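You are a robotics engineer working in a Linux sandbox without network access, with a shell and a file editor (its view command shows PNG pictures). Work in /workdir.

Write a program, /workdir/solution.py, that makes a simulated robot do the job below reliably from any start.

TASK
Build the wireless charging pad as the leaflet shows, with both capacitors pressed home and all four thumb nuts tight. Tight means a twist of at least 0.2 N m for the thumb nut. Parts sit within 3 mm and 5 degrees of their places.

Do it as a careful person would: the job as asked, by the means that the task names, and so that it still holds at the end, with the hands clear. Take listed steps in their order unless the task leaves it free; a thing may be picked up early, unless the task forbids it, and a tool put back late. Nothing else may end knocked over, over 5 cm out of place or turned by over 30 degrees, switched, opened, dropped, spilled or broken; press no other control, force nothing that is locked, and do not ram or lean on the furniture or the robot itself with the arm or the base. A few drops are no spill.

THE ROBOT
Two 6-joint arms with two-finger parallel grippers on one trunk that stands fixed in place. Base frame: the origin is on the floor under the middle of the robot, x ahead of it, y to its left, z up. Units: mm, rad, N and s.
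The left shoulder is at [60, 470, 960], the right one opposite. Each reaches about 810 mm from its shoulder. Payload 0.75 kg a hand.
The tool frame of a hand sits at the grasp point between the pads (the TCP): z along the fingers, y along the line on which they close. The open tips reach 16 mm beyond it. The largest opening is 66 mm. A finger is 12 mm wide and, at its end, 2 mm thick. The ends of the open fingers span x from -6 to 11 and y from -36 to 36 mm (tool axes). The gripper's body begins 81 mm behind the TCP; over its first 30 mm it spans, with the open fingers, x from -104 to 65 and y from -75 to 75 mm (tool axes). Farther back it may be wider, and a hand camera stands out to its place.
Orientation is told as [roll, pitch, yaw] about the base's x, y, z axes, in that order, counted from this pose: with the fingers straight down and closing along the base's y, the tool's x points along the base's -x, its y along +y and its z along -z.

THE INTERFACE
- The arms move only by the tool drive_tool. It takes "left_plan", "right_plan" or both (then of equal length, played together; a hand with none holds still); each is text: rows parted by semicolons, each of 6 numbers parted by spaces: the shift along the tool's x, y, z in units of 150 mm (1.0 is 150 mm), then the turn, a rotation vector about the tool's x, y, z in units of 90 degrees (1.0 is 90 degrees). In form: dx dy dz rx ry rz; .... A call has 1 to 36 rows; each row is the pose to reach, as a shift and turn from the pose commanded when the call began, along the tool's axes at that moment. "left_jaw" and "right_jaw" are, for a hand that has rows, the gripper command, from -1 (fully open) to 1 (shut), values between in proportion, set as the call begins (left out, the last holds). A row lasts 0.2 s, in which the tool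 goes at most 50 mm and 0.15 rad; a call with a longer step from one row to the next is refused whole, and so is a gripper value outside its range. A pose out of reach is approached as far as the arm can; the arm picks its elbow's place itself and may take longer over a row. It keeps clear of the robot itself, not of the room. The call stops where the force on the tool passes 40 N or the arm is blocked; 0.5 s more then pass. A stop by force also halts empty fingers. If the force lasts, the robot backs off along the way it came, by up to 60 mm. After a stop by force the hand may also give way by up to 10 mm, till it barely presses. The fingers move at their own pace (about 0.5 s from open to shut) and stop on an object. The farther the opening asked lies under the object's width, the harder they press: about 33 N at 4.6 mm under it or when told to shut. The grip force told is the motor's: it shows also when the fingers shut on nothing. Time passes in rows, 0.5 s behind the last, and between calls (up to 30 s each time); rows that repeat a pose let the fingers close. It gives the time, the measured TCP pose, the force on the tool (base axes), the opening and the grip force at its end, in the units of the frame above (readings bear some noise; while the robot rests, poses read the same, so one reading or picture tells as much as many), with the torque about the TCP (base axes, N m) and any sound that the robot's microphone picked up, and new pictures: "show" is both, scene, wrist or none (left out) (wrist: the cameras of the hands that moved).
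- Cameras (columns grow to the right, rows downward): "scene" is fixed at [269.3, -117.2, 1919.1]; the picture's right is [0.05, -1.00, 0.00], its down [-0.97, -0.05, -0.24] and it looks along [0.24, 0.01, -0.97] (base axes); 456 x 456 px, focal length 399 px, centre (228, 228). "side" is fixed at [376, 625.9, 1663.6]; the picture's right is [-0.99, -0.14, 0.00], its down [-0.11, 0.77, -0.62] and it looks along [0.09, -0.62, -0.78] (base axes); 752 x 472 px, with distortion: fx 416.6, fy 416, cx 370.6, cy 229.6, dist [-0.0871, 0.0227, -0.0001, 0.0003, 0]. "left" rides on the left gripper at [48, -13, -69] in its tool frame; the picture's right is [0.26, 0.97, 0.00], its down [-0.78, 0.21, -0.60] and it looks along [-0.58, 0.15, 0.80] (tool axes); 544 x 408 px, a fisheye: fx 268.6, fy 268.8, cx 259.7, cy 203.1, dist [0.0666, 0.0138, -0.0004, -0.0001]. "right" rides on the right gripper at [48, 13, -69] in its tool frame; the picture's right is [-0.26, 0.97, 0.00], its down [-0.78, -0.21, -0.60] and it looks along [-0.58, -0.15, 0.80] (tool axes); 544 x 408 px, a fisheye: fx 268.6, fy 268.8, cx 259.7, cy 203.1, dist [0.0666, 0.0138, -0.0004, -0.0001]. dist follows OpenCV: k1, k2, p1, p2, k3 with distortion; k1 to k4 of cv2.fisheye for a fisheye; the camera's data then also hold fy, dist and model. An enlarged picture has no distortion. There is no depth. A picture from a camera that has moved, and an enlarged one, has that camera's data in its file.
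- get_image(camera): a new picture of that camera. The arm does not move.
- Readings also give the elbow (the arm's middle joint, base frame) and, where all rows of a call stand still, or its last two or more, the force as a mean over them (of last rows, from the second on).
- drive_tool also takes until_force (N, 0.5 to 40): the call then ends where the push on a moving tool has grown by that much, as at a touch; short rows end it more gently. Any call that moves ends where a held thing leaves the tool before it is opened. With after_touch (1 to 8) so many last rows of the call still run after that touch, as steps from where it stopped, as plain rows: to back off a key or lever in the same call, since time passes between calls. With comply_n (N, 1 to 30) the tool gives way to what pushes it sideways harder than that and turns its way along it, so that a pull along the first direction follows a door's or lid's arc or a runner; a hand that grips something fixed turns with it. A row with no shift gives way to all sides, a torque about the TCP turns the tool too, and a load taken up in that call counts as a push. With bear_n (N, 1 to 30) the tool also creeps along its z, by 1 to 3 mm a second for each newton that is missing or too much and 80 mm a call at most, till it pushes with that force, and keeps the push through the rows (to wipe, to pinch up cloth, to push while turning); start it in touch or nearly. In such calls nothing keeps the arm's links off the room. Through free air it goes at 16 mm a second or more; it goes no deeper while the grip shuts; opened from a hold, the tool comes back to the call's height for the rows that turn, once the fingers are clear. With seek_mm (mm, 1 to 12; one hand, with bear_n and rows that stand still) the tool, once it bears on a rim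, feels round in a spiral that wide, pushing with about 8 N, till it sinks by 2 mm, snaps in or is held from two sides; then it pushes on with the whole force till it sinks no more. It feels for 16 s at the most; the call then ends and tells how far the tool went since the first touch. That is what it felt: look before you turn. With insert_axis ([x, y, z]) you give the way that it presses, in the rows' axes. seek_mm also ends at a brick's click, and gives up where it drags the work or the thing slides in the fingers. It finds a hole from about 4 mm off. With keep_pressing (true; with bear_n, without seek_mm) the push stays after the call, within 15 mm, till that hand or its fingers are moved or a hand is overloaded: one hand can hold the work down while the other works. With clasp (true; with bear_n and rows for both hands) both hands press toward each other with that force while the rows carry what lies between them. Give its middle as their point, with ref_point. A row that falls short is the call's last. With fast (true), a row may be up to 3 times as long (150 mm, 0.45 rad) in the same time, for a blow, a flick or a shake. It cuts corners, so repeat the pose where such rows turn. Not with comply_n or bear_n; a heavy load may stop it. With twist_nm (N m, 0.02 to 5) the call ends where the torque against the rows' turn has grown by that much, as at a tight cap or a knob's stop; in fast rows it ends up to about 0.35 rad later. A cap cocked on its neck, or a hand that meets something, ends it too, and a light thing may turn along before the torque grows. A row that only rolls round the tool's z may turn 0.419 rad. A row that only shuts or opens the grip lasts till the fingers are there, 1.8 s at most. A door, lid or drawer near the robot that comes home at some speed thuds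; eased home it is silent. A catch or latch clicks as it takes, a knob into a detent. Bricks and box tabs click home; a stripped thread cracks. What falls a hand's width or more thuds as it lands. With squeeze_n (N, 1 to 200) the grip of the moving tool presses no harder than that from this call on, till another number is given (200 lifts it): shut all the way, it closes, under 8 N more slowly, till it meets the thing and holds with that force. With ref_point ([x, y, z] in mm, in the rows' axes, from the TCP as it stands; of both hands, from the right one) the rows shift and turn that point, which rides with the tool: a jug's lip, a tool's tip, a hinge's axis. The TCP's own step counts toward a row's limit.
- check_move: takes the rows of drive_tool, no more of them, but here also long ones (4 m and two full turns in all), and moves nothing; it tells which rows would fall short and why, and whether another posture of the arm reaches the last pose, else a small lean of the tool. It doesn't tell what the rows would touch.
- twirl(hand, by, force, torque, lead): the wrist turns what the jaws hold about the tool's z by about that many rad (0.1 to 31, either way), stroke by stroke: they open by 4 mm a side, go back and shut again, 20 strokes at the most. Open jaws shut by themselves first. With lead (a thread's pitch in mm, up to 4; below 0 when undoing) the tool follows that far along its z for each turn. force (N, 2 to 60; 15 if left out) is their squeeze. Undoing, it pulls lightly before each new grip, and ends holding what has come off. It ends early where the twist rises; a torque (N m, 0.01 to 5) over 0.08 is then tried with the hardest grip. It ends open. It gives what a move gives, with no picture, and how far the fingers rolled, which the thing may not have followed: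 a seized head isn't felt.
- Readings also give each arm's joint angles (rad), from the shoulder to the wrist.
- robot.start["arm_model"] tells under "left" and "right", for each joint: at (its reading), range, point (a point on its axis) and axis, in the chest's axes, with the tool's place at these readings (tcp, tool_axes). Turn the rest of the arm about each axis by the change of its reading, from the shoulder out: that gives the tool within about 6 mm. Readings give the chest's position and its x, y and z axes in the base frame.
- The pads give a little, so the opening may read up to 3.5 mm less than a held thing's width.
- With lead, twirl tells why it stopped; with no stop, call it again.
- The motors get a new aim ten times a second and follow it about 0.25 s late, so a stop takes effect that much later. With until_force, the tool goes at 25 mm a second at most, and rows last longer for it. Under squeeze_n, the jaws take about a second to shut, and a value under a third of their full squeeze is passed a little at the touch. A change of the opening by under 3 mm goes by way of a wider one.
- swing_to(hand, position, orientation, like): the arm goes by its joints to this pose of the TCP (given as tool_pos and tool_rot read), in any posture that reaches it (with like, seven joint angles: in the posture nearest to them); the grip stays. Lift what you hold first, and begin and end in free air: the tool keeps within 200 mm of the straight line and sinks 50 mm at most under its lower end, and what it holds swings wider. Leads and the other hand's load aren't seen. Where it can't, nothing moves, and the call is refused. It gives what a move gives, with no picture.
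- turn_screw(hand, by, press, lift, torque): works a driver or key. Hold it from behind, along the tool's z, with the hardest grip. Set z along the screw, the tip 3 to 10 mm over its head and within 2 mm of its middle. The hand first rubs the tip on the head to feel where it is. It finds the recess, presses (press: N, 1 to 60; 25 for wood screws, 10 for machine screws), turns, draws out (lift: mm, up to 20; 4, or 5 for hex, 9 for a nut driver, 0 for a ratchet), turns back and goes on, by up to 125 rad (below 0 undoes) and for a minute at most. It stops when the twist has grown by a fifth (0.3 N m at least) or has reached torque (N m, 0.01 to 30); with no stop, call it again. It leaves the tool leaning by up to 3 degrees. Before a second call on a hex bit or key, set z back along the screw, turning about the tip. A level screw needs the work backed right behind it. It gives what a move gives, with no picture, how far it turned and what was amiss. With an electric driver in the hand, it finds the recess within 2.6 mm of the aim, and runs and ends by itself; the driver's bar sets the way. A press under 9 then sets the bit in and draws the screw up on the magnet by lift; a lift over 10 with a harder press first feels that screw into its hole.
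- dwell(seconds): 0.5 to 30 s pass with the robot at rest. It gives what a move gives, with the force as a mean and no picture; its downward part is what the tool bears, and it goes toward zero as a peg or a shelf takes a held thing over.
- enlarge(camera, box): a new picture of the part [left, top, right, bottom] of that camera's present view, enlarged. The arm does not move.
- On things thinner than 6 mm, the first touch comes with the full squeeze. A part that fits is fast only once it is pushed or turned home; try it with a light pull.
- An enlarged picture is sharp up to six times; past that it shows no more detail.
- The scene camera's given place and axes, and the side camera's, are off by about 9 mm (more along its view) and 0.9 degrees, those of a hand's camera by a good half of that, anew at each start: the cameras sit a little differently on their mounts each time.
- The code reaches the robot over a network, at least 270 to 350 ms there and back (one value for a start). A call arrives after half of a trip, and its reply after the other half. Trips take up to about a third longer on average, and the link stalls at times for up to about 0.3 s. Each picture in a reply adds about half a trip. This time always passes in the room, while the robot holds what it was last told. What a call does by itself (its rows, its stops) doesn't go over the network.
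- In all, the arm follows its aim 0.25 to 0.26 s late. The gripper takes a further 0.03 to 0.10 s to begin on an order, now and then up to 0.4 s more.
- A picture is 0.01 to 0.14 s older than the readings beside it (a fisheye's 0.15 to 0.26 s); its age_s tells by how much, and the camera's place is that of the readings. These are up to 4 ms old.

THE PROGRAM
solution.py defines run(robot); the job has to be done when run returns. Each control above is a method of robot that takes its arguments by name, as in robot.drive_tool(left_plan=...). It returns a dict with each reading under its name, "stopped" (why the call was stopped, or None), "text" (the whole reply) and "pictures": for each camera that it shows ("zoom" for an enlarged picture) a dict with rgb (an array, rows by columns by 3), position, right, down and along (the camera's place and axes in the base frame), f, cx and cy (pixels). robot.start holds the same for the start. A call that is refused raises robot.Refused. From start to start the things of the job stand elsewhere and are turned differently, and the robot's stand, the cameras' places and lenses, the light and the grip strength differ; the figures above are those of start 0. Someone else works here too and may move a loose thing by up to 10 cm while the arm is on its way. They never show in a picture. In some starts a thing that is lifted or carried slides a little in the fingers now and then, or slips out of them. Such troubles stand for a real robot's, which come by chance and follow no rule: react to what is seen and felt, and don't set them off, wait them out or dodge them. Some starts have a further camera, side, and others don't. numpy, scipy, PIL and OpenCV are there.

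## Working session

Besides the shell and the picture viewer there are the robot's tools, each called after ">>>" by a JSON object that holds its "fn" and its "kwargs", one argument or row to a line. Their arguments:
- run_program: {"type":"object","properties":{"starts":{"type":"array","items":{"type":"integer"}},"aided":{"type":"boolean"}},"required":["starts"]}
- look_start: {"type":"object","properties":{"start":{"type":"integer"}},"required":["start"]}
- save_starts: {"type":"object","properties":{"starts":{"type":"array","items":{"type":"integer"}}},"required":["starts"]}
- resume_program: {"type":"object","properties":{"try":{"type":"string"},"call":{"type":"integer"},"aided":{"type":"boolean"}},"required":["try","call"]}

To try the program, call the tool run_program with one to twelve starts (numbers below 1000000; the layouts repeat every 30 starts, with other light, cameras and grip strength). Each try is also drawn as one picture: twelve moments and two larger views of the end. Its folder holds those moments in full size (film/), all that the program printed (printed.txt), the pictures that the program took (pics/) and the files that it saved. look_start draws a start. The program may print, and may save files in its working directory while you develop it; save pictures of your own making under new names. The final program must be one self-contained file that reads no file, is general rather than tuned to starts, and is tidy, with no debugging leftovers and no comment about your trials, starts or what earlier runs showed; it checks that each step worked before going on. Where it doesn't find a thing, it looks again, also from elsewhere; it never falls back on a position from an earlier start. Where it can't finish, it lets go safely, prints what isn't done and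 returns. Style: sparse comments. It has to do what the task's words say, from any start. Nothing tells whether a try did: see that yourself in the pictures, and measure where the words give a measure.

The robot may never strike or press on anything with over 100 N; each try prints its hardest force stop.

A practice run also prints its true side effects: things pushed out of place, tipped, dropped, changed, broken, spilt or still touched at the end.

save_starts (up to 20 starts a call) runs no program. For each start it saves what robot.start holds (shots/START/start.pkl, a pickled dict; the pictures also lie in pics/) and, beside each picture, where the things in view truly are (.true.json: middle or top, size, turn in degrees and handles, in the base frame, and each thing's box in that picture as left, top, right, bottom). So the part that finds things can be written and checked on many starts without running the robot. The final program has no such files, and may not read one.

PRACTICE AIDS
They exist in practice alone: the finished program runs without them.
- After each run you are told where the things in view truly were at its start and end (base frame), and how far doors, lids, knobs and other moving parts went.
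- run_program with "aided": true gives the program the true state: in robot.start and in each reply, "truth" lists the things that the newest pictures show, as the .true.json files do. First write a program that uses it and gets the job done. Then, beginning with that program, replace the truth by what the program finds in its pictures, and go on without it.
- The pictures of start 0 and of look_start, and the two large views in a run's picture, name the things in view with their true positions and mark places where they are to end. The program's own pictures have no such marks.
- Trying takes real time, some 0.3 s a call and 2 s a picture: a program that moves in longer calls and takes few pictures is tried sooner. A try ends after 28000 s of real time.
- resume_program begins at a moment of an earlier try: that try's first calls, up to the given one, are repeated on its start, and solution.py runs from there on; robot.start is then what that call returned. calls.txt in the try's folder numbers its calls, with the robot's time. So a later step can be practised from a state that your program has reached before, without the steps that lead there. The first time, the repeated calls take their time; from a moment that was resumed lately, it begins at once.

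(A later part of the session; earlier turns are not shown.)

```bash
cd /workdir && cat src/20_sight.py src/30_parts.py
```

```text
# ---------------------------------------------------------------- shapes

# Colour as the cameras show it, and how much its brightness varies.
LOOKS = {
    'ground': ((130, 160, 160), .3), 'plate': ((150, 150, 148), .5), 'black': ((35, 35, 35), .4),
    'ferrite': ((85, 83, 83), .35), 'white': ((235, 228, 212), .25), 'steel': ((165, 168, 165), .6),
    'gold': ((170, 120, 25), .4), 'red': ((185, 50, 45), .3), 'beige': ((222, 208, 155), .25),
    'copper': ((170, 90, 50), .3), 'hole': ((65, 62, 55), .4), 'eyelet': ((125, 122, 110), .3),
    'finger': ((48, 48, 47), .4), 'tint': ((105, 145, 150), .1), 'tray': ((125, 148, 180), .3),
    'mat': ((122, 160, 142), .2), 'pink': ((220, 168, 172), .3), 'floor': ((205, 190, 165), .7),
    'unknown': ((1, 1, 1), 99.)}
LOOK_INDEX = {name: k for k, name in enumerate(LOOKS)}
OPPONENT = np.array([[1 / 3, 1 / 3, 1 / 3], [1, -1, 0], [0, -1, 1]], np.float32)
LOOK_TONE = np.log(np.array([v[0] for v in LOOKS.values()]) + 12.) @ OPPONENT.T
LOOK_SPREAD = np.array([v[1] for v in LOOKS.values()])


def block(look, x, y, z, top=None):
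    """A box between the given bounds; top gives other bounds in x and y for its upper face."""
    def ring(x, y, z):
        return [[x[0], y[0], z], [x[1], y[0], z], [x[1], y[1], z], [x[0], y[1], z]]
    return look, np.array([ring(x, y, z[0]), ring(*(top or (x, y)), z[1])], float)


def rod(look, x, y, *levels, sides=20):
    """A round, convex solid through the given (radius, height) levels."""
    a = (np.arange(sides) + .5) * 2 * PI / sides
    grow = 2 / (1 + np.cos(PI / sides))
    return look, np.array([np.c_[x + grow * r * np.cos(a), y + grow * r * np.sin(a), np.full(sides, z)] for r, z in levels])


def disc(look, x, y, radius, z, sides=16):
    return rod(look, x, y, (radius, z - .01), (radius, z + .01), sides=sides)


def placed(T, solids):
    return [(look, apply(T, rings)) for look, rings in solids]


class Shape:
    """Convex solids, each a stack of rings, with sample points along their edges."""

    def __init__(self, solids, spacing=2.):
        self.solids = solids
        self.corners = np.vstack([rings.reshape(-1, 3) for _, rings in solids])
        self.radius = np.linalg.norm(self.corners, axis=1).max()
        self.planes, self.balls, edges, first = [], [], [], 0
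        for index, (_, rings) in enumerate(solids):
            k, n = rings.shape[:2]
            after, middle = np.roll(rings, -1, 1), rings.mean((0, 1))
            sides = np.cross(after[1:] - rings[:-1], rings[1:] - after[:-1]).reshape(-1, 3)
            ends = np.cross(rings - middle, after - middle).sum(1)[[0, -1]]
            on = np.vstack([(rings[:-1] + after[1:]).reshape(-1, 3) / 2, rings[[0, -1]].mean(1)])
            normals = unit(np.vstack([sides, ends]))
            normals *= np.sign(((on - middle) * normals).sum(1))[:, None]
            self.planes.append((normals, (normals * on).sum(1)))
            self.balls.append(np.r_[middle, np.linalg.norm(rings - middle, axis=2).max()])
            corner = first + np.arange(k * n).reshape(k, n)
            face = np.vstack([np.full(n, (k - 1) * n), np.arange((k - 1) * n).reshape(k - 1, n), np.full(n, (k - 1) * n + 1)])
            a, b = np.r_[corner.ravel(), corner[:-1].ravel()], np.r_[np.roll(corner, -1, 1).ravel(), corner[1:].ravel()]
            left, right = np.r_[face[:-1].ravel(), face[1:-1].ravel()], np.r_[face[1:].ravel(), np.roll(face[1:-1], 1, 1).ravel()]
            edges.append(np.c_[a, b, np.full(len(a), index), normals[left], normals[right]])
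            first += k * n
        edges, self.balls = np.vstack(edges), np.array(self.balls)
        self.looks = np.array([LOOK_INDEX[look] for look, _ in solids])
        ends = edges[:, :2].astype(int)
        length = np.linalg.norm(np.diff(self.corners[ends], axis=1)[:, 0], axis=1)
        count = np.where(length > .3, np.ceil(length / spacing / np.maximum(1, length / 60)), 0).astype(int)
        which = np.repeat(np.arange(len(edges)), count)
        self.ends, self.share = ends[which], np.concatenate([(np.arange(c) + .5) / c for c in count if c])[:, None]
        a, b = self.corners[self.ends[:, 0]], self.corners[self.ends[:, 1]]
        self.points, self.tangents = a + (b - a) * self.share, unit(b - a)
        self.owner, self.faces = edges[which, 2].astype(int), edges[which, 3:].reshape(-1, 2, 3)

    def hit(self, eye, rays, depth):
        """Yields, solid by solid, the rays that meet it sooner than their depth says, with its normals there. Updates the depths."""
        to = self.balls[:, :3] - eye
        near = to @ rays.T > np.sqrt(np.maximum((to ** 2).sum(1) - self.balls[:, 3] ** 2, 0))[:, None]
        near[(to ** 2).sum(1) < self.balls[:, 3] ** 2] = True
        for index in np.flatnonzero(near.any(1)):
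            normals, offsets = self.planes[index]
            some = np.flatnonzero(near[index])
            slope = normals @ rays[some].T + 1e-12
            t = (offsets - normals @ eye)[:, None] / slope
            entries = np.where(slope < 0, t, -np.inf)
            entry = entries.max(0)
            good = (entry < np.where(slope < 0, np.inf, t).min(0)) & (entry > 0) & (entry < depth[some])
            if good.any():
                depth[some[good]] = entry[good]
                yield index, some[good], normals[entries[:, good].argmax(0)]


# ---------------------------------------------------------------- pictures

def tone(rgb):
    """Brightness, red less green and blue less green, as logarithms."""
    return np.log(rgb + np.float32(12)) @ OPPONENT.T


class View:
    """A picture, the camera's pose, and the shapes (with their poses) that may hide things in it."""

    def __init__(self, picture, camera, others=(), gain=(1., 1., 1.)):
        self.rgb = cv2.GaussianBlur(np.ascontiguousarray(picture['rgb'], np.uint8), (0, 0), .6)
        self.camera, self.others, self.gain = camera, list(others), np.float32(gain)
        self.focal = np.array([picture['f'], picture.get('fy', picture['f'])], float)
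        self.centre = np.array([picture['cx'], picture['cy']], float)
        self.fisheye = picture.get('model') == 'fisheye'
        self.dist = np.r_[np.array(picture['dist'] if self.fisheye else [0.])[::-1], 1.]
        self.size, self.veiled = np.array(self.rgb.shape[1::-1]), False

    def among(self, shapes):
        view = copy.copy(self)
        view.others = self.others + list(shapes)
        return view

    @property
    def eye(self):
        return self.camera[:3, 3]

    def project(self, points):
        P = (points - self.eye) @ self.camera[:3, :3]
        r = np.hypot(P[..., 0], P[..., 1]) + 1e-9
        angle = np.minimum(np.arctan2(r, P[..., 2]), 1.5)
        out = angle * np.polyval(self.dist, angle ** 2) if self.fisheye else np.tan(angle)
        return P[..., :2] * (out / r)[..., None] * self.focal + self.centre

    def rays(self, pixels):
        p = (np.asarray(pixels, float) - self.centre) / self.focal
        r = np.hypot(p[..., 0], p[..., 1]) + 1e-9
        angles = np.linspace(0, 1.5, 400)
        angle = np.interp(r, angles * np.polyval(self.dist, angles ** 2), angles) if self.fisheye else np.arctan(r)
        return np.concatenate([p * (np.sin(angle) / r)[..., None], np.cos(angle)[..., None]], -1) @ self.camera[:3, :3].T

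    def inside(self, pixels, margin=3):
        return ((pixels > margin) & (pixels < self.size - 1 - margin)).all(-1) & (np.linalg.norm((pixels - self.centre) / self.focal, axis=-1) < 1.12)

    def sample(self, pixels):
        return cv2.remap(self.rgb, pixels.astype(np.float32), None, cv2.INTER_LINEAR, borderMode=cv2.BORDER_REPLICATE) * self.gain

    def colours(self, points, slack=6.):
        """The colours at a grid of points, and which of these are in the picture with nothing known before them."""
        pixels = self.project(points)
        low, high = (np.clip(v(pixels, (0, 1)), 0, self.size) for v in (np.min, np.max))
        step = 4. if (high - low).max() > 200 else 2.
        coarse = np.dstack(np.meshgrid(*(np.arange(a - step, b + 2 * step, step) for a, b in zip(low, high))))
        depth = np.minimum(self.cast(self.rays(coarse).reshape(-1, 3), self.others)[2], 9999).reshape(coarse.shape[:2])
        depth = cv2.remap(cv2.erode(np.float32(depth), np.ones((3, 3))), np.float32((pixels - low) / step + 1), None, cv2.INTER_NEAREST)
        return self.sample(pixels), self.inside(pixels) & (depth > np.linalg.norm(points - self.eye, axis=-1) - slack)

    def cast(self, rays, shapes):
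        """For each ray: which of the shapes it meets first, the solid, the distance, its look and how far that faces up."""
        n = len(rays)
        which, solid, depth = np.full(n, -1), np.full(n, -1), np.full(n, np.inf)
        look, facing = np.full(n, LOOK_INDEX['ground']), np.ones(n)
        middle = unit(rays.sum(0))
        cone = np.arccos(min((rays @ middle).min(initial=1), 1))
        for k, (shape, T) in enumerate(shapes):
            to = T[:3, 3] - self.eye
            if norm(to) > shape.radius and np.arccos(min(unit(to) @ middle, 1)) > cone + np.arcsin(shape.radius / norm(to)):
                continue
            for index, some, normals in shape.hit(apply(inv(T), self.eye), rays @ T[:3, :3], depth):
                which[some], solid[some], look[some], facing[some] = k, index, shape.looks[index], normals @ T[2, :3]
        return which, solid, depth, look, facing


class Outline:
    """The edges of a shape that a view should show, and the change of colour across each. Doubtful ones, between
    things of like colour, may go from light to dark either way; in the hand's shade any sharp step will do."""

    def __init__(self, view, shape, T, limit=700, doubtful=False):
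        self.view, self.shape = view, shape
        self.shaded = view.veiled or doubtful and norm(T[:3, 3] - view.eye) < 200
        sight = unit(shape.points - apply(inv(T), view.eye))
        front = np.einsum('nfk,nk->nf', shape.faces, sight) < 0
        crease = front.all(1) & ((shape.faces[:, 0] * shape.faces[:, 1]).sum(1) < .8)
        across = np.cross(shape.tangents, sight)
        some = np.flatnonzero((crease | (front[:, 0] != front[:, 1])) & (np.linalg.norm(across, axis=1) > .15))
        some = some[view.inside(view.project(apply(T, shape.points[some])))]
        points, across = apply(T, shape.points[some]), unit(across[some]) @ T[:3, :3].T
        distance = np.linalg.norm(points - view.eye, axis=1)
        offsets = np.array([-1, 1, -3, 3])[:, None, None] * across * (distance[:, None] * .8 / view.focal[0])
        rays = unit(points + offsets - view.eye).reshape(-1, 3)
        which, solid, depth, look, facing = (v.reshape(4, -1) for v in view.cast(rays, [(shape, T)] + view.others))
        seen = ((which[:2] == 0) & (solid[:2] == shape.owner[some])).any(0) & (depth[:2] > distance * .93).all(0)
        seen &= ~((which > 0) & (depth < distance * .97)).any(0)
        change = LOOK_TONE[look[1]] - LOOK_TONE[look[0]]
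        change[:, 0] += .35 * (np.maximum(facing[1], 0) - np.maximum(facing[0], 0))
        spread = np.where(look[0] == look[1], .22, np.hypot(LOOK_SPREAD[look[0]], LOOK_SPREAD[look[1]]))
        spread = np.c_[spread, np.full((len(some), 2), .09)]
        sure = np.linalg.norm(change / spread, axis=1) > 1.2
        plain = np.where(look[0] == look[1], sure & (LOOK_TONE[look[0], 0] > 4.3), sure | doubtful)
        keep = np.flatnonzero(seen & (plain | self.shaded) & (spread[:, 0] < 9))
        keep = keep[np.unique(np.linspace(0, len(keep) - 1, min(len(keep), limit)).astype(int))] if len(keep) else keep
        self.index, self.change, self.spread, self.sure = some[keep], change[keep], spread[keep], sure[keep]
        self.points, self.across = shape.points[self.index], across[keep] @ T[:3, :3]
        self.tangents, self.distance = shape.tangents[self.index], distance[keep]

    def __len__(self):
        return len(self.index)

    def agreement(self, before, after):
        found, wanted = tone(after) - tone(before), self.change / self.spread
        size = np.linalg.norm(wanted, axis=1) + 1e-6
        match = (found / self.spread * wanted).sum(-1) / size
        sure = np.clip(match / (.5 * size), 0, 1) * (match / (np.linalg.norm(found / self.spread, axis=-1) + 1e-6)) ** 2
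        if self.shaded:
            step = np.linalg.norm(after - before, axis=-1) / (6 + .07 * (after + before).mean(-1))
            return np.minimum(step, 1) * (.6 + .4 * sure * self.sure)
        if self.sure.all():
            return sure
        off_colour = ((found - self.change)[..., 1:] ** 2).sum(-1)
        return np.where(self.sure, sure, .7 * np.minimum(np.abs(found[..., 0]) / .15, 1) * np.exp(-off_colour / .012))

    def scores(self, poses, width=2.):
        """A quick, rough measure of how well each of many poses suits the picture."""
        view, poses = self.view, np.array(poses)
        span = self.across * (self.distance * width / view.focal[0])[:, None]
        colours = []
        for side in (-1, 1):
            points = (self.points + side * span) @ poses[:, :3, :3].transpose(0, 2, 1) + poses[:, None, :3, 3]
            colours.append(view.sample(view.project(points)))
        return self.agreement(*colours).mean(1)

    def search(self, T, reach):
        """Looks across each edge for the step in colour that suits it best."""
        view, points = self.view, apply(T, self.points)
        pixels = view.project(points)
        along = unit(view.project(points + .1 * self.tangents @ T[:3, :3].T) - pixels)
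        normal = along[:, ::-1] * (1, -1)
        normal *= np.sign(((view.project(points + .1 * self.across @ T[:3, :3].T) - pixels) * normal).sum(1))[:, None]
        steps = np.arange(-np.ceil(reach) - 2.5, np.ceil(reach) + 2.6, .5)
        line = pixels[:, None] + steps[:, None] * normal[:, None]
        colour = np.mean([view.sample(line + k * along[:, None]) for k in steps_to(1 + self.shaded, 1)], 0)
        slope = np.linalg.norm(colour[:, 2:] - colour[:, :-2], axis=2)
        before, here, after = slope[:, 2:-4], slope[:, 3:-3], slope[:, 4:-2]
        merit = self.agreement(colour[:, 1:-7].transpose(1, 0, 2), colour[:, 7:-1].transpose(1, 0, 2)).T
        merit *= (here >= before) & (here > after) & (here > 3 - self.shaded)
        if self.shaded:
            merit *= here > 1.5 * ndimage.minimum_filter1d(slope, 13, mode='nearest')[:, 3:-3]
        best = (merit * (1 + .2 * here / (here.max(1, keepdims=True) + 1)) / (1 + (steps[4:-4] / reach) ** 2)).argmax(1)
        pick = np.arange(len(best)), best
        fine = .25 * (after - before)[pick] / np.maximum((2 * here - before - after)[pick], 1e-6)
        self.normal, self.merit = normal, np.where(merit[pick] > .2, merit[pick], 0)
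        self.found = pixels + normal * (steps[4:-4][best] + np.clip(fine, -.25, .25))[:, None]

    def errors(self, T):
        """Each edge's distance from what was found, and its slope by a shift and a turn of the shape."""
        points = apply(T, self.points)
        pixels = self.view.project(points + .05 * np.vstack([np.zeros(3), np.eye(3)])[:, None])
        slope = ((pixels[1:] - pixels[0]) * self.normal).sum(2).T / .05
        return ((self.found - pixels[0]) * self.normal).sum(1), np.c_[slope, np.cross(points - T[:3, 3], slope)]


def grid(*axes):
    return np.array(list(itertools.product(*axes)), float)


def steps_to(limit, step):
    return np.arange(-(limit // step), limit // step + 1) * step


def belief(*spreads):
    """The weight of a guess at a pose that is good to the given shifts and turns."""
    return np.diag(1 / np.array(spreads, float) ** 2)


class Fit:
    """A shape's pose that suits the edges in some views; support is the share of them that was found."""

    def __init__(self, views, shape, guess, prior, reach=8., start=None, doubtful=False):
        T = guess if start is None else start
        self.pose, self.support, self.count, self.weight, self.outlines = T, 0., 0, prior, []
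        for reaches in ([reach, reach * .7, reach * .45], [3., 2., 2.]):
            outlines = [o for o in (Outline(view, shape, T, doubtful=doubtful) for view in views) if len(o)]
            if sum(map(len, outlines)) < 8:
                return
            for width in np.maximum(reaches, 2.):
                for outline in outlines:
                    outline.search(T, width)
                merit = np.concatenate([o.merit for o in outlines])
                for _ in range(3):
                    error, slope = (np.concatenate(v) for v in zip(*(o.errors(T) for o in outlines)))
                    trust = merit / (1 + (error / (.3 * width)) ** 2) ** 2
                    trust /= (1 + len(error) / 100) * (width / 4) ** 2
                    weight = slope.T @ (slope * trust[:, None]) + prior
                    T = nudged(T, np.linalg.solve(weight, slope.T @ (trust * error) - prior @ difference(T, guess)))
        self.pose, self.weight, self.outlines, self.count = T, weight, outlines, len(error)
        self.support = float(np.mean((merit > 0) * np.exp(-(error / 1.2) ** 2)))


# ---------------------------------------------------------------- the things

PLATE, STUD_TOP = 11., 57.
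STUDS = [(-70., 74.), (-70., -74.), (70., 74.), (70., -74.)]
POCKETS = [flat(0, 0, 0, PI / 6 + k * PI / 3) @ flat(47, 0, 0) for k in range(6)]
PLATE_CORNERS = np.array([[-90., -90, 0], [138, -90, 0], [138, 90, 0], [-90, 90, 0]])
FRONT_EDGE, LANE = -220., 130.
WORK_X, OVERHANG = 390., 13.
NUT_WIDTH, PITCH, STEPS_A_TURN = 24.7, 1., 48


def base_solids():
    """The origin is on the plate's top under the post; x points to the sockets."""
    solids = [block('plate', (-89.4, 136.6), (-89.1, 89.1), (-1.5, 0)), rod('white', 0, 0, (10, 0), (10, 28), (7, 30))]
    bracket = [block('black', (25.35, 27.95), (-10.45, 10.45), (0, 4.8), ((26, 27.95), (-10.45, 10.45)))]
    bracket += [block('black', (15, 27.95), (7.85 * s, 10.45 * s), (0, 4.8), ((15, 27.95), (8.5 * s, 10.45 * s))) for s in (-1, 1)]
    for pocket in POCKETS:
        solids += placed(pocket, bracket) + placed(pocket @ flat(0, 0, 0, PI), bracket)
    for x, y in STUDS:
        solids.append(rod('steel', x, y, (3, 0), (3, 55), (2, STUD_TOP), sides=10))
    for s in (-1, 1):
        solids += [rod('white', 96, 16 * s, (6.1, 0), (6.1, 12), sides=14),
                   rod('gold', 96, 16 * s, (2.9, 12), (2.9, 21.8), (1.9, 22.8), sides=10),
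                   block('black', (111.7, 128.3), (60 * s - 21.3, 60 * s + 21.3), (0, 6.9))]
    return solids


def tray_solids(y0, y1):
    """The trays, the bench and the backdrop have their origin on the bench, midway between the trays."""
    return ([block('tray', (-169, 139), (y0 + 1, y1 - 1), (0, 5))]
            + [block('tray', x, (y0, y1), (0, 11)) for x in ((-170, -167), (137, 140))]
            + [block('tray', (-170, 140), y, (0, 11)) for y in ((y0, y0 + 3), (y1 - 3, y1))])


def backdrop_solids():
    """The leaflet, the trays of leads and the cloth, which are only to be kept clear of."""
    return [block('unknown', (168, 420), (-212, 212), (0, 270), ((305, 420), (-212, 212))),
            block('unknown', (262, 420), (-470, 470), (0, 20)), rod('unknown', 255, 665, (170, 0), (130, 50))]


def fingers(width):
    wedge = block('finger', (-16, 16.6), (4, 19.8), (-25, 16), ((-1.2, 8.7), (0, 1.7)))
    knuckle = block('unknown', (-22, 22), (4.5, 38), (-36, -23), ((-16.5, 17.2), (3, 21)))
    root = block('unknown', (-30, 22), (4.5, 38), (-70, -36))
    return Shape([s for side in (-1, 1) for s in placed(pose((0, side * width / 2, 0), np.diag([1, side, 1])), [wedge, knuckle, root])], 1.)


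def coil_solids():
    solids = [rod('copper', 0, 0, (69.4, 3.6), (69.4, 4.8), (68.4, 5.8), sides=40), rod('beige', 0, 0, (74, 0), (74, 3.6), sides=40),
              disc('beige', 0, 0, 28.5, 5.8, 28), rod('beige', 0, 0, (17.8, 3.6), (17.8, 24), sides=24),
              disc('hole', 0, 0, 10.6, 24, 20), block('beige', (70, 106), (-27.8, 27.8), (0, 3.2))]
    return solids + [disc('eyelet', 96, y, 7, 3.7) for y in (-16, 16)]


BASE = Shape(base_solids())
TRAYS = [Shape(tray_solids(LANE, 400) + [block('pink', (x - 12, x + 12), (332, 382), (5, 13)) for x in (25, 95)], 3.),
         Shape(tray_solids(-400, -LANE) + [block('pink', (-26.5, 108.5), (y - 4.5, y + 4.5), (5, 19)) for y in (-220, -310)]
               + [rod('black', x, -178 - 58 * k, (2.4, 5), (2.4, 15), sides=8) for x in (-85, -137) for k in range(4)], 3.)]
TABLE = Shape([block('mat', (FRONT_EDGE, 420), (-800, 800), (-1, 0))], .5)
FLOOR = Shape([block('floor', (-2000, 0), (-2000, 2000), (-101, -100))], 50.)
BACKDROP = Shape(backdrop_solids(), 50.)
STAND = Shape([block('unknown', (0, 176), (-700, 700), (BENCH, 838))], 100.)
PINCH = np.array([3.7, 0., 16.])
HALF_TURNS = [pose(R=R) for R in (np.eye(3), rot_z(PI), rot_x(PI), rot_y(PI))]
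SPINS = [flat(0, 0, 0, a) for a in np.arange(24) * PI / 12]


def pinches(closing, width, depths, leans, centres=((0, 0, 0),)):
    """Grasps as (tool in the part's frame, width, cost). The jaws close along y of the given axes; the tips
    pass the centre by the depth. Later depths and centres are the less favoured."""
    return [(pose(centre, closing @ rot_y(lean) @ DOWN) @ pose(UP * depth - PINCH), width, .5 * i + .7 * (j > 0))
            for lean in leans for i, depth in enumerate(depths) for j, centre in enumerate(centres)]


class Kind:
    """A kind of part. Its first solid is the one to look for, by its hue and by whether it is light or dark.
    turns leave it as it is; rests are the directions in it that can point up; entry is the height over
    a seat at which it first meets the base, stop that to which it slides freely, and slack how far it may be off as it enters;
    sure is the share of its edges that shows it to be there."""

    def __init__(self, name, solids, hue, shade, turns, rests, grasps, seats, entry, stop, slack, weight, sure=.48):
        self.name, self.shape, self.hue, self.shade = name, Shape(solids, 1.), hue, shade
        self.turns, self.rests, self.seats = np.array(turns), np.array(rests, float), seats
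        self.grasps, self.widths, self.costs = (np.array(v) for v in zip(*grasps))
        self.entry, self.stop, self.slack, self.weight, self.sure = entry, stop, slack, weight, sure
        self.round = len(turns) >= len(SPINS)

    def lying(self, up):
        """Its pose on the level z = 0 with that direction up."""
        R = rot_exp(unit(np.cross(up, UP)) * np.arccos(up[2])) if up[2] > -.99 else rot_x(PI)
        return pose(-UP * (self.shape.corners @ up).min(), R)

    def nearest(self, T, like):
        """Of the poses in which it is the same as in T, the one nearest to another."""
        T = max(T @ self.turns, key=lambda P: np.sum(P[:3, :3] * like[:3, :3]))
        return T @ flat(0, 0, 0, yaw_of(inv(T) @ like)) if self.round else T


ALL_ROUND, UPRIGHT = np.arange(-180, 180, 7.5) * DEG, steps_to(48, 6) * DEG
ALONG_X, ALONG_Y = rot_z(PI / 2), np.eye(3)
BAR = Kind(
    'ferrite bar', [block('ferrite', (-24.9, 24.9), (-7.4, 7.4), (-5.9, 5.9))], 'grey', -1, HALF_TURNS, [UP, (0, 1, 0)],
    pinches(ALONG_Y, 15, (4, 2, -.5), UPRIGHT, [(0, 0, 0), (6, 0, 0), (-6, 0, 0)])
    + pinches(rot_x(PI / 2), 12, (4, 2), UPRIGHT) + pinches(ALONG_X, 50, (3.5, 1.5), steps_to(90, 7.5) * DEG),
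    [raised(T, 6) for T in POCKETS], 4.8, 0., .9, .45, .62)
COIL = Kind(
    'coil', coil_solids(), 'copper', 0, [np.eye(4)], [UP],
    [g for spin in SPINS for g in pinches(spin[:3, :3], 35.5, (6, 3), steps_to(40, 8) * DEG, [(0, 0, 15)])],
    [flat(0, 0, 12)], 18., 0., 1.8, 2.5)
CAPACITOR = Kind(
    'capacitor', [block('red', (-20.8, 20.8), (-9.75, 9.75), (-14.8, 14.8))]
    + [block('steel', (x - 1, x + 1), (-2.5, 2.5), (-21, -14.8)) for x in (-15, 15)], 'red', 0, HALF_TURNS[:2],
    [UP, (0, 1, 0), (1, 0, 0), -UP],
    pinches(ALONG_X, 42, (7, 3, -3), ALL_ROUND) + pinches(ALONG_Y, 20, (7, 3, -3), ALL_ROUND),
    [flat(120, y, 22, PI / 2) for y in (-60, 60)], 6., 0., .9, .3, .64)
SPACER = Kind(
    'spacer', [rod('white', 0, 0, (7.95, -20), (7.95, 20))] + [disc('eyelet', 0, 0, 3.6, z) for z in (-20, 20)], 'grey', 1,
    [spin @ flip for spin in SPINS for flip in HALF_TURNS[::2]], [UP, (1, 0, 0)],
    pinches(ALONG_Y, 16, (5, 2.5, -4), steps_to(90, 6) * DEG),
    [flat(x, y, 20) for x, y in STUDS], STUD_TOP, 0., 1.1, .1)
COVER = Kind(
    'cover', [block('black', (-6.8, 6.8), (-24.4, 24.4), (4, 21.5)), block('tint', (-84, 84), (-88, 88), (0, 4))], 'grey', -1,
    HALF_TURNS[:2], [UP],
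    pinches(ALONG_X, 16, (6, 3), UPRIGHT, [(0, 0, 13)]) + pinches(ALONG_Y, 50, (6, 3), UPRIGHT, [(0, 0, 13)]),
    [flat(0, 0, 40)], 17., 0., 1.5, 1.4)
NUT = Kind(
    'thumb nut', [rod('gold', 0, 0, (12.3, -3), (12.3, 7), sides=24), rod('gold', 0, 0, (7, -7), (7, -3), sides=16)]
    + [disc('black', 0, 0, 3.3, z) for z in (-7, 7)], 'gold', 0, SPINS, [UP, (1, 0, 0), -UP],
    pinches(ALONG_Y, NUT_WIDTH, (5, 3, 0), ALL_ROUND, [(0, 0, 2)]),
    [flat(x, y, 51) for x, y in STUDS], 13., 7., 1.1, .3)
CAPACITOR_BODY, HANDLE = Shape(CAPACITOR.shape.solids[:1]), Shape(COVER.shape.solids[:1])
ROUND_THE_LEGS = Shape([block('unknown', (x - 2, x + 2), (-3.5, 3.5), (-22, -14.8)) for x in (-15, 15)])
END_FOR_END = {CAPACITOR: HALF_TURNS[2], NUT: raised(HALF_TURNS[2], 4)}
LEAFLET_ORDER = [BAR, COIL, CAPACITOR, SPACER, COVER, NUT]
POST_GRASPS = np.array([T for spin in SPINS for T, _, _ in pinches(spin[:3, :3], 20, (6,), UPRIGHT, [(0, 0, 16)])])


class Part:
    """One part: where it is, and once it is in place, its seat on the base."""

    def __init__(self, kind, T, lies_flat=True):
        self.kind, self.pose, self.flat = kind, T, lies_flat
        self.seat, self.height, self.misses = None, 0., []
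        self.tight = self.latched = self.fresh = self.stuck = False
```

```bash
cd /workdir && cat src/50_plan.py src/55_bench.py
```

```text
# ---------------------------------------------------------------- planning grasps

NEVER = 1000.
REGRASP = 3.5
# The jaws' gap on each side of a part, the margin kept round them, and what it costs to work so tightly.
TIGHTNESS = [(9., 4, 0.), (5., 2, .4), (2.5, 1, 1.3)]


def skin(x, y, z, spacing):
    """Points on the surface of a box."""
    points = grid(span(*x, spacing), span(*y, spacing), span(*z, spacing))
    return points[(np.isin(points[:, 0], x) | np.isin(points[:, 1], y) | (np.isin(points[:, 2], z) & (z[0] < z[1])))]


def finger_points(levels, spacing):
    """Points round one finger at some levels along it; y counts from its pad."""
    z = (-75, -55, -45, -25, 16)
    bounds = [np.interp(levels, z, v) for v in ((-22, -28, -28, -16, -1.5), (28, 36, 36, 17, 9), (4, 4, 4, 2, 0), (30, 31, 31, 20, 2))]
    return np.vstack([skin((x0, x1), (y0, y1), (h, h), spacing) for h, x0, x1, y0, y1 in zip(levels, *bounds)])


TIP = finger_points([16, 13.5, 11, 8, 4, 0, -4, -8], 3.5)
KNUCKLE = finger_points(span(-75, -13, 7), 7.)
PALM = np.vstack([skin((-37, 32), (-77, 77), (-110, -73), 12.), skin((26, 65), (-26, 26), (-95, -67), 12.),
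                  skin((-116, -66), (-28, 28), (-135, -88), 12.)])


def both_sides(points, opening):
    return np.vstack([(points + (0, opening / 2, 0)) * (1, side, 1) for side in (-1, 1)])


def hand_points(opening):
    return np.vstack([both_sides(np.vstack([TIP, KNUCKLE]), opening), PALM])


def strain(arm, tools):
    """How awkward it is for the arm to work in each pose."""
    q = arm.joints_for(tools)
    lean, cant = np.arccos(np.clip(-tools[..., 2, 2], -1, 1)), np.abs(tools[..., 2, 1])
    cost = 3 * np.maximum(1.9 - 2 * q[..., 2], 0) ** 2 + 25 * np.maximum(.62 - q[..., 2], 0) + 10 * (q[..., 2] < .45)
    cost += (lean / .7) ** 2 + (cant / .2) ** 2 + .05 * q[..., 5] ** 2 + .3 * q[..., 3] ** 2
    can = ((q[..., 2] > .41) & (q[..., 2] < 2.42) & (np.abs(q[..., 3]) < 1.6) & (q[..., 4] > .45) & (q[..., 4] < 2.05)
           & (np.abs(q[..., 5]) < 2.8) & (lean < .925) & (cant < .5))
    return np.where(can, cost, NEVER)


def crowding(relief, tools, widths):
    """For the hand in each pose, round a thing of that width: the cost of the room it has, and the gap its jaws may have."""
    cost, gaps = np.full(len(tools), NEVER), np.zeros(len(tools))
    clear = relief.clearance(tools, PALM, 8) > 4
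    for width in np.unique(widths):
        for gap_, margin, price in TIGHTNESS:
            opening = min(width + 2 * gap_, 66)
            some = np.flatnonzero(clear & (widths == width) & (cost == NEVER) & (20 * np.abs(tools[:, 2, 1]) < gap_ - 1))
            sweep = np.vstack([both_sides(TIP[TIP[:, 1] < 1], w) for w in span(width, opening, 8)[:-1]] + [both_sides(TIP, opening)])
            some = some[relief.clearance(tools[some], sweep, margin) > .6]
            some = some[relief.clearance(tools[some], both_sides(KNUCKLE, opening), 4) > 2]
            cost[some], gaps[some] = price, gap_
    return cost, gaps


class Ways:
    """For each of some places of a part, each arm and each grasp: the best way to hold it there, and its cost."""

    def __init__(self, arms, relief, kind, places, grasps=None, widths=None):
        grasps, widths = (kind.grasps, kind.widths) if grasps is None else (grasps, widths)
        self.arms, self.grasps, self.widths = arms, grasps, widths
        self.places = np.array(places).reshape(-1, 1, 4, 4) @ kind.turns
        shape = (len(places), len(arms), len(grasps))
        self.cost, self.turn, self.gap = np.full(shape, NEVER), np.zeros(shape, int), np.zeros(shape)
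        where = np.argwhere(np.einsum('ptk,gk->ptg', self.places[:, :, 2, :3], grasps[:, :3, 2]) < -.6)
        tools = self.places[where[:, 0], where[:, 1]] @ grasps[where[:, 2]]
        strains = np.array([strain(arm, tools) for arm in arms]).reshape(len(arms), -1)
        some = strains.min(0) < NEVER
        where, strains = where[some], strains[:, some]
        room, gaps = crowding(relief, tools[some], widths[where[:, 2]])
        for k, total in enumerate(np.minimum(strains + room, NEVER)):
            order = np.argsort(-total)
            at = where[order, 0], k, where[order, 2]
            self.cost[at], self.turn[at], self.gap[at] = total[order], where[order, 1], gaps[order]

    def shun(self, tools):
        """Makes the ways dearer that are like those of some failed tries."""
        own = self.places[np.arange(len(self.places))[:, None, None], self.turn] @ self.grasps
        for tool in tools:
            self.cost += 1.5 * (np.abs(own - tool) < (.2, .2, .2, 20)).all((-1, -2))
        return self

    def hold(self, place, arm, grasp):
        at = place, arm, grasp
        T = self.places[place, self.turn[at]]
        return Hold(self.arms[arm], T, T @ self.grasps[grasp], self.widths[grasp], self.gap[at])

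    def best(self, arm, grasp):
        return self.hold(self.cost[:, arm, grasp].argmin(), arm, grasp)


class Hold:
    """A part's pose with the tool's pose on it."""

    def __init__(self, arm, part, tool, width, gap_):
        self.arm, self.part, self.tool, self.width = arm, part, tool, width
        self.opening = min(width + 2 * gap_, 66.)


def parking_places(relief, fixed, kind, costs, count):
    """Level, free places to set a part down on, with what each costs. Each function in costs picks about so many spots."""
    points = level_grid(relief.centre, (240, 520), 0., 6.).reshape(-1, 3)
    points[:, 2] = relief.under(points)
    room = relief.room(points)
    some = (room > 13) & (np.abs(fixed.under(points) - points[:, 2]) < .1) & (fixed.under(points - (22, 0, 0)) > BENCH - 1)
    points, tight = points[some], np.clip(1.5 - room[some] / 26, 0, 1)
    lying, prices = [], []
    for up in kind.rests[:1 if kind is SPACER else 3]:
        yaws = [0] if kind.round and up[2] else np.arange(0, 180 if kind is BAR or (up[2] and kind is not COIL) else 360, 15) * DEG
        lying += [flat(0, 0, 0, yaw) @ kind.lying(up) for yaw in yaws]
        prices += [1. * (kind is CAPACITOR and up[1] == 0) + 3. * (kind is NUT and up[2] < 1)] * len(yaws)
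    bodies, found = np.array([apply(T, kind.shape.points[::3]) * (1, 1, 0) for T in lying]), {}
    for cost in costs:
        price, wanted = cost(points) + tight, count
        while wanted > 0 and price.min(initial=NEVER) < NEVER:
            spot = points[price.argmin()]
            price[np.linalg.norm(points - spot, axis=1) < 30] = NEVER
            free = ((relief.under(bodies + spot, 6) < spot[2] + .5) & (relief.under(bodies + spot) > spot[2] - .5)).all(1)
            found.update({(*spot, k): (shifted(lying[k], spot), prices[k]) for k in np.flatnonzero(free)})
            wanted -= max(min(2 * free.mean(), 1), .1)
    return np.reshape([T for T, _ in found.values()], (-1, 4, 4)), np.array([price for _, price in found.values()])


def stretch(arm, points, easy=520.):
    return (np.maximum(np.linalg.norm(points[:, :2] - SHOULDER[arm.side][:2], axis=1) - easy, 0) / 110) ** 2


def plan_routes(kind, picks, seats, stops, prices):
    """The cost of bringing each part to each seat, by way of up to three stops, and the first carry of each route."""
    grasp_cost = np.tile(kind.costs, len(seats.arms))
    goal = seats.cost.reshape(len(seats.cost), -1).T
    onward, first_stop = goal, np.full(goal.shape, -1)
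    if stops is not None and len(prices):
        there = stops.cost.reshape(len(prices), -1)
        for _ in range(3):
            from_stop = (there[:, :, None] + (grasp_cost[:, None] + onward)).min(1) + REGRASP + prices[:, None]
            via = there[:, :, None] + from_stop[:, None]
            onward, first_stop = np.minimum(goal, via.min(0)), np.where(via.min(0) < goal, via.argmin(0), -1)
    totals = np.array([(pick.cost.min(0).ravel() + grasp_cost)[:, None] + onward for pick in picks])

    def carry(part, seat):
        way = totals[part, :, seat].argmin()
        stop, by = first_stop[way, seat], np.unravel_index(way, seats.cost.shape[1:])
        return picks[part].best(*by), (seats.hold(seat, *by) if stop < 0 else stops.hold(stop, *by)), stop < 0

    return np.minimum(totals.min(1), NEVER), carry


# ---------------------------------------------------------------- what is where

class Bench:
    def __init__(self):
        self.base, self.fixtures, self.parts, self.misses = None, {}, [], []
        self.lost = self.just_found = False

    def move_base(self, T):
        self.base = T
        for part in self.parts:
            if part.seat is not None:
                part.pose = T @ part.seat

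    def loose(self, kind=None):
        return [part for part in self.parts if part.seat is None and kind in (None, part.kind)]

    def free_seats(self, kind):
        taken = [part.seat for part in self.parts if part.kind is kind and part.seat is not None]
        return [seat for seat in kind.seats if all(gap(seat, other) > 10 for other in taken)]

    def complete(self, kind):
        return not self.free_seats(kind) and (kind is not NUT or all(part.tight for part in self.parts if part.kind is NUT))

    def shapes(self, *without):
        """All that is known, as (shape, pose), but for the given parts or shapes."""
        known = [(shape, T) for shape, T in [*self.fixtures.items(), (BASE, self.base)] if shape not in without and T is not None]
        return known + [(part.kind.shape, part.pose) for part in self.parts if part not in without]

    def assembly(self, view):
        """The base with what stands firm on it as one shape, and the view with all else in it."""
        firm = [part for part in self.parts if part.seat is not None and part.kind not in (BAR, NUT)]
        solids = [s for part in firm for s in placed(part.seat, part.kind.shape.solids) if s[0] != 'tint']
        view = view.among((HANDLE if shape is COVER.shape else shape, T) for shape, T in self.shapes(BASE, *firm))
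        view.veiled = any(part.kind is COVER and gap(part.pose, self.base) < 120 for part in self.parts)
        return Shape(BASE.solids + solids) if solids else BASE, view

    def relief(self, *without):
        return Relief(self.fixtures[TABLE][:3, 3]).plus(self.shapes(*without))

    def surfaces(self):
        """The relief of what parts may be set down on."""
        return self.relief(BACKDROP, STAND, *[part for part in self.parts if part.seat is None or part.kind is not COVER])

    def lane_to(self, goal):
        """The shapes that the base's plate sweeps on its way to the goal."""
        plate = Shape([block('plate', (-90, 138), (-90, 90), (0, 1))], 100.)
        return [(plate, nudged(self.base, t * difference(goal, self.base))) for t in np.linspace(0, 1, 12)]

    def work_place(self):
        """Where the arms best reach the base and its empty sockets: square at the front of the lane between the trays."""
        table = self.fixtures[TABLE]
        yaw = yaw_of(inv(table) @ self.base)
        square = flat(0, 0, PLATE, PI * np.round(yaw / PI))
        sides, front = apply(square, PLATE_CORNERS)[:, 1], apply(flat(0, 0, 0, yaw), PLATE_CORNERS)[:, 0].min()
        rims = [apply(inv(table) @ self.fixtures[tray], tray.corners)[:, 1] for tray in TRAYS]
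        near, middle, _ = apply(inv(table), (WORK_X, 0, BENCH))
        ys = np.linspace(rims[1].max() - sides.min() + 4, rims[0].min() - sides.max() - 4, 37)
        places = np.array([table @ shifted(square, (max(near, FRONT_EDGE - OVERHANG - front), y, 0)) for y in ys])
        sockets = places[:, None] @ np.reshape(self.free_seats(CAPACITOR), (-1, 4, 4))
        wrists = np.abs(sockets[..., :2, 3]) + (0, .75 * HAND)
        beyond = np.linalg.norm(wrists - SHOULDER['left'][:2], axis=2).max(1, initial=572) - 572
        return places[(np.abs(ys - np.clip(middle, ys[2], ys[-3])) + 10 * beyond).argmin()]

    def base_placed(self, within):
        """Whether the base is at the work place, with its feet on the bench."""
        front = apply(inv(self.fixtures[TABLE]) @ self.base, PLATE_CORNERS)[:, 0].min()
        return gap(self.base, self.work_place()) < within and FRONT_EDGE - front < OVERHANG + 4.5

    def on_base(self):
        """The loose parts that lie on the base, that nearest to a free seat first."""
        parts = [part for part in self.loose() if (np.abs(apply(inv(self.base), part.pose[:3, 3])[:2] - (24, 0)) < (118, 94)).all()]
        return sorted(parts, key=lambda part: gap(part.pose, self.base @ self.nearest_seat(part)))

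    def wedged(self, part):
        """Whether a nut sits jammed astride a tray's rim, so that the tray would come with it."""
        foot = apply(part.pose, (0, 0, -5))
        rims = [(Shape([solid for solid in tray.solids if solid[0] == 'tray'], 100.), self.fixtures[tray]) for tray in TRAYS]
        return part.kind is NUT and part.pose[2, 2] > .9 and Relief(self.fixtures[TABLE][:3, 3]).plus(rims).under(foot, 4) > foot[2] + .5

    def nearest_seat(self, part):
        return min(self.free_seats(part.kind), key=lambda seat: gap(self.base @ seat, part.pose))

    def next_carry(self, arms, kind):
        """The next part to take, how to hold it where it is and where it goes, and the seat if it goes to one."""
        parts, seats, first = self.loose(kind), self.free_seats(kind), self.on_base()[:1]
        picks, relief = [self.ways_to_take(arms, part) for part in parts], self.relief(*first)
        goals = Ways(arms, relief, kind, [self.base @ seat for seat in seats]).shun(self.misses)
        if kind is CAPACITOR:
            # Held by its ends it can tip between the pads, and latch askew; the camera shows that only from above.
            goals.cost += (kind.widths > 30) * np.where(kind.grasps[:, 2, 2] < -.9, 2., 10.)
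        costs, carry = plan_routes(kind, picks, goals, None, None)
        if costs[linear_sum_assignment(costs)].max() > 2 * REGRASP:
            spots = [lambda p: sum(stretch(arm, p) for arm in arms)]
            if kind in (BAR, CAPACITOR):
                spots += [lambda p, arm=arm: stretch(arm, p, 380.) + np.abs(p[:, 1] - self.base[1, 3]) / 300 for arm in arms]
            places, prices = parking_places(relief, self.surfaces(), kind, spots, 4)
            costs, carry = plan_routes(kind, picks, goals, Ways(arms, relief, kind, places), prices)
        part, seat = min(zip(*linear_sum_assignment(costs)), key=lambda pair: (parts[pair[0]] not in first, costs[pair]))
        log('routes', kind.name, costs[linear_sum_assignment(costs)])
        if costs[part, seat] >= NEVER:
            return parts[part], None, None, None
        take, leave, seated = carry(part, seat)
        return parts[part], take, leave, seats[seat] if seated else None

    def ways_to_take(self, arms, part):
        """The jaws may also close on a light part askew, and turn it as they do."""
        skews = np.array([0, -8, 8, -16, 16, -24, 24, -32, 32] if part.kind in (BAR, CAPACITOR) else [0])
        ways = Ways(arms, self.relief(part), part.kind, [nudged(part.pose, np.r_[0, 0, 0, 0, 0, a * DEG]) for a in skews])
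        skews, by_the_ends = np.abs(skews)[:, None, None], ways.widths > 30
        cannot = (ways.gap < skews / 4) | by_the_ends & (skews > 16) | part.stuck
        ways.cost += np.where(cannot, NEVER, skews * (.22 + .3 * by_the_ends) + 15 * (skews > 16))
        return ways.shun(part.misses)

    def carry_aside(self, arms, part, keep_free=()):
        """How to take a part and set it down on a free spot nearby."""
        pick, relief = self.ways_to_take(arms, part), self.relief().plus(keep_free)
        spots = [lambda p, arm=arm: stretch(arm, p) + np.linalg.norm(p - part.pose[:3, 3], axis=1) / 250 for arm in arms]
        places, prices = parking_places(relief, self.surfaces(), part.kind, spots, 3)
        stops = Ways(arms, relief, part.kind, places)
        upset = 1 - np.abs(places[:, 2, 2])
        total = pick.cost.min(0) + part.kind.costs + stops.cost + (prices + 3 * upset)[:, None, None]
        if total.min(initial=NEVER) >= NEVER:
            return None, None
        stop, *by = np.unravel_index(total.argmin(), total.shape)
        return pick.best(*by), stops.hold(stop, *by)

    def best_stroke(self, arms, nut):
        """The arm, and the tool's poses on the base, that turn a nut farthest at a go with the least strain."""
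        relief, best = self.relief(nut), (-NEVER, None, None)
        spins = nut.seat @ np.array([flat(0, 0, 0, -2 * PI * k / STEPS_A_TURN) for k in range(STEPS_A_TURN)])
        for lean in steps_to(42, 3) * DEG:
            grasp = pinches(ALONG_Y, NUT_WIDTH, (4.5 - 3 * abs(lean),), [lean], [(0, 0, 2)])[0][0]
            tools = self.base @ spins @ grasp
            room = crowding(relief, tools, np.full(len(tools), NUT_WIDTH + 4))[0]
            for arm in arms:
                costs = np.tile(strain(arm, tools) + room, 2)
                for first, count in itertools.product(range(len(tools)), range(10, 42)):
                    merit = 4 * np.log(count) - costs[first:first + count].max() - 3 * abs(lean)
                    if merit > best[0]:
                        best = merit, arm, np.roll(spins @ grasp, -first, 0)[:count]
        if best[0] < -NEVER / 2:
            raise Trouble('a thumb nut is out of reach')
        return best[1:]

    def in_the_way(self, lane, margin):
        relief = Relief(self.fixtures[TABLE][:3, 3]).plus(lane)
        return [part for part in self.loose() if relief.under(apply(part.pose, part.kind.shape.points), margin).max() > BENCH]
```

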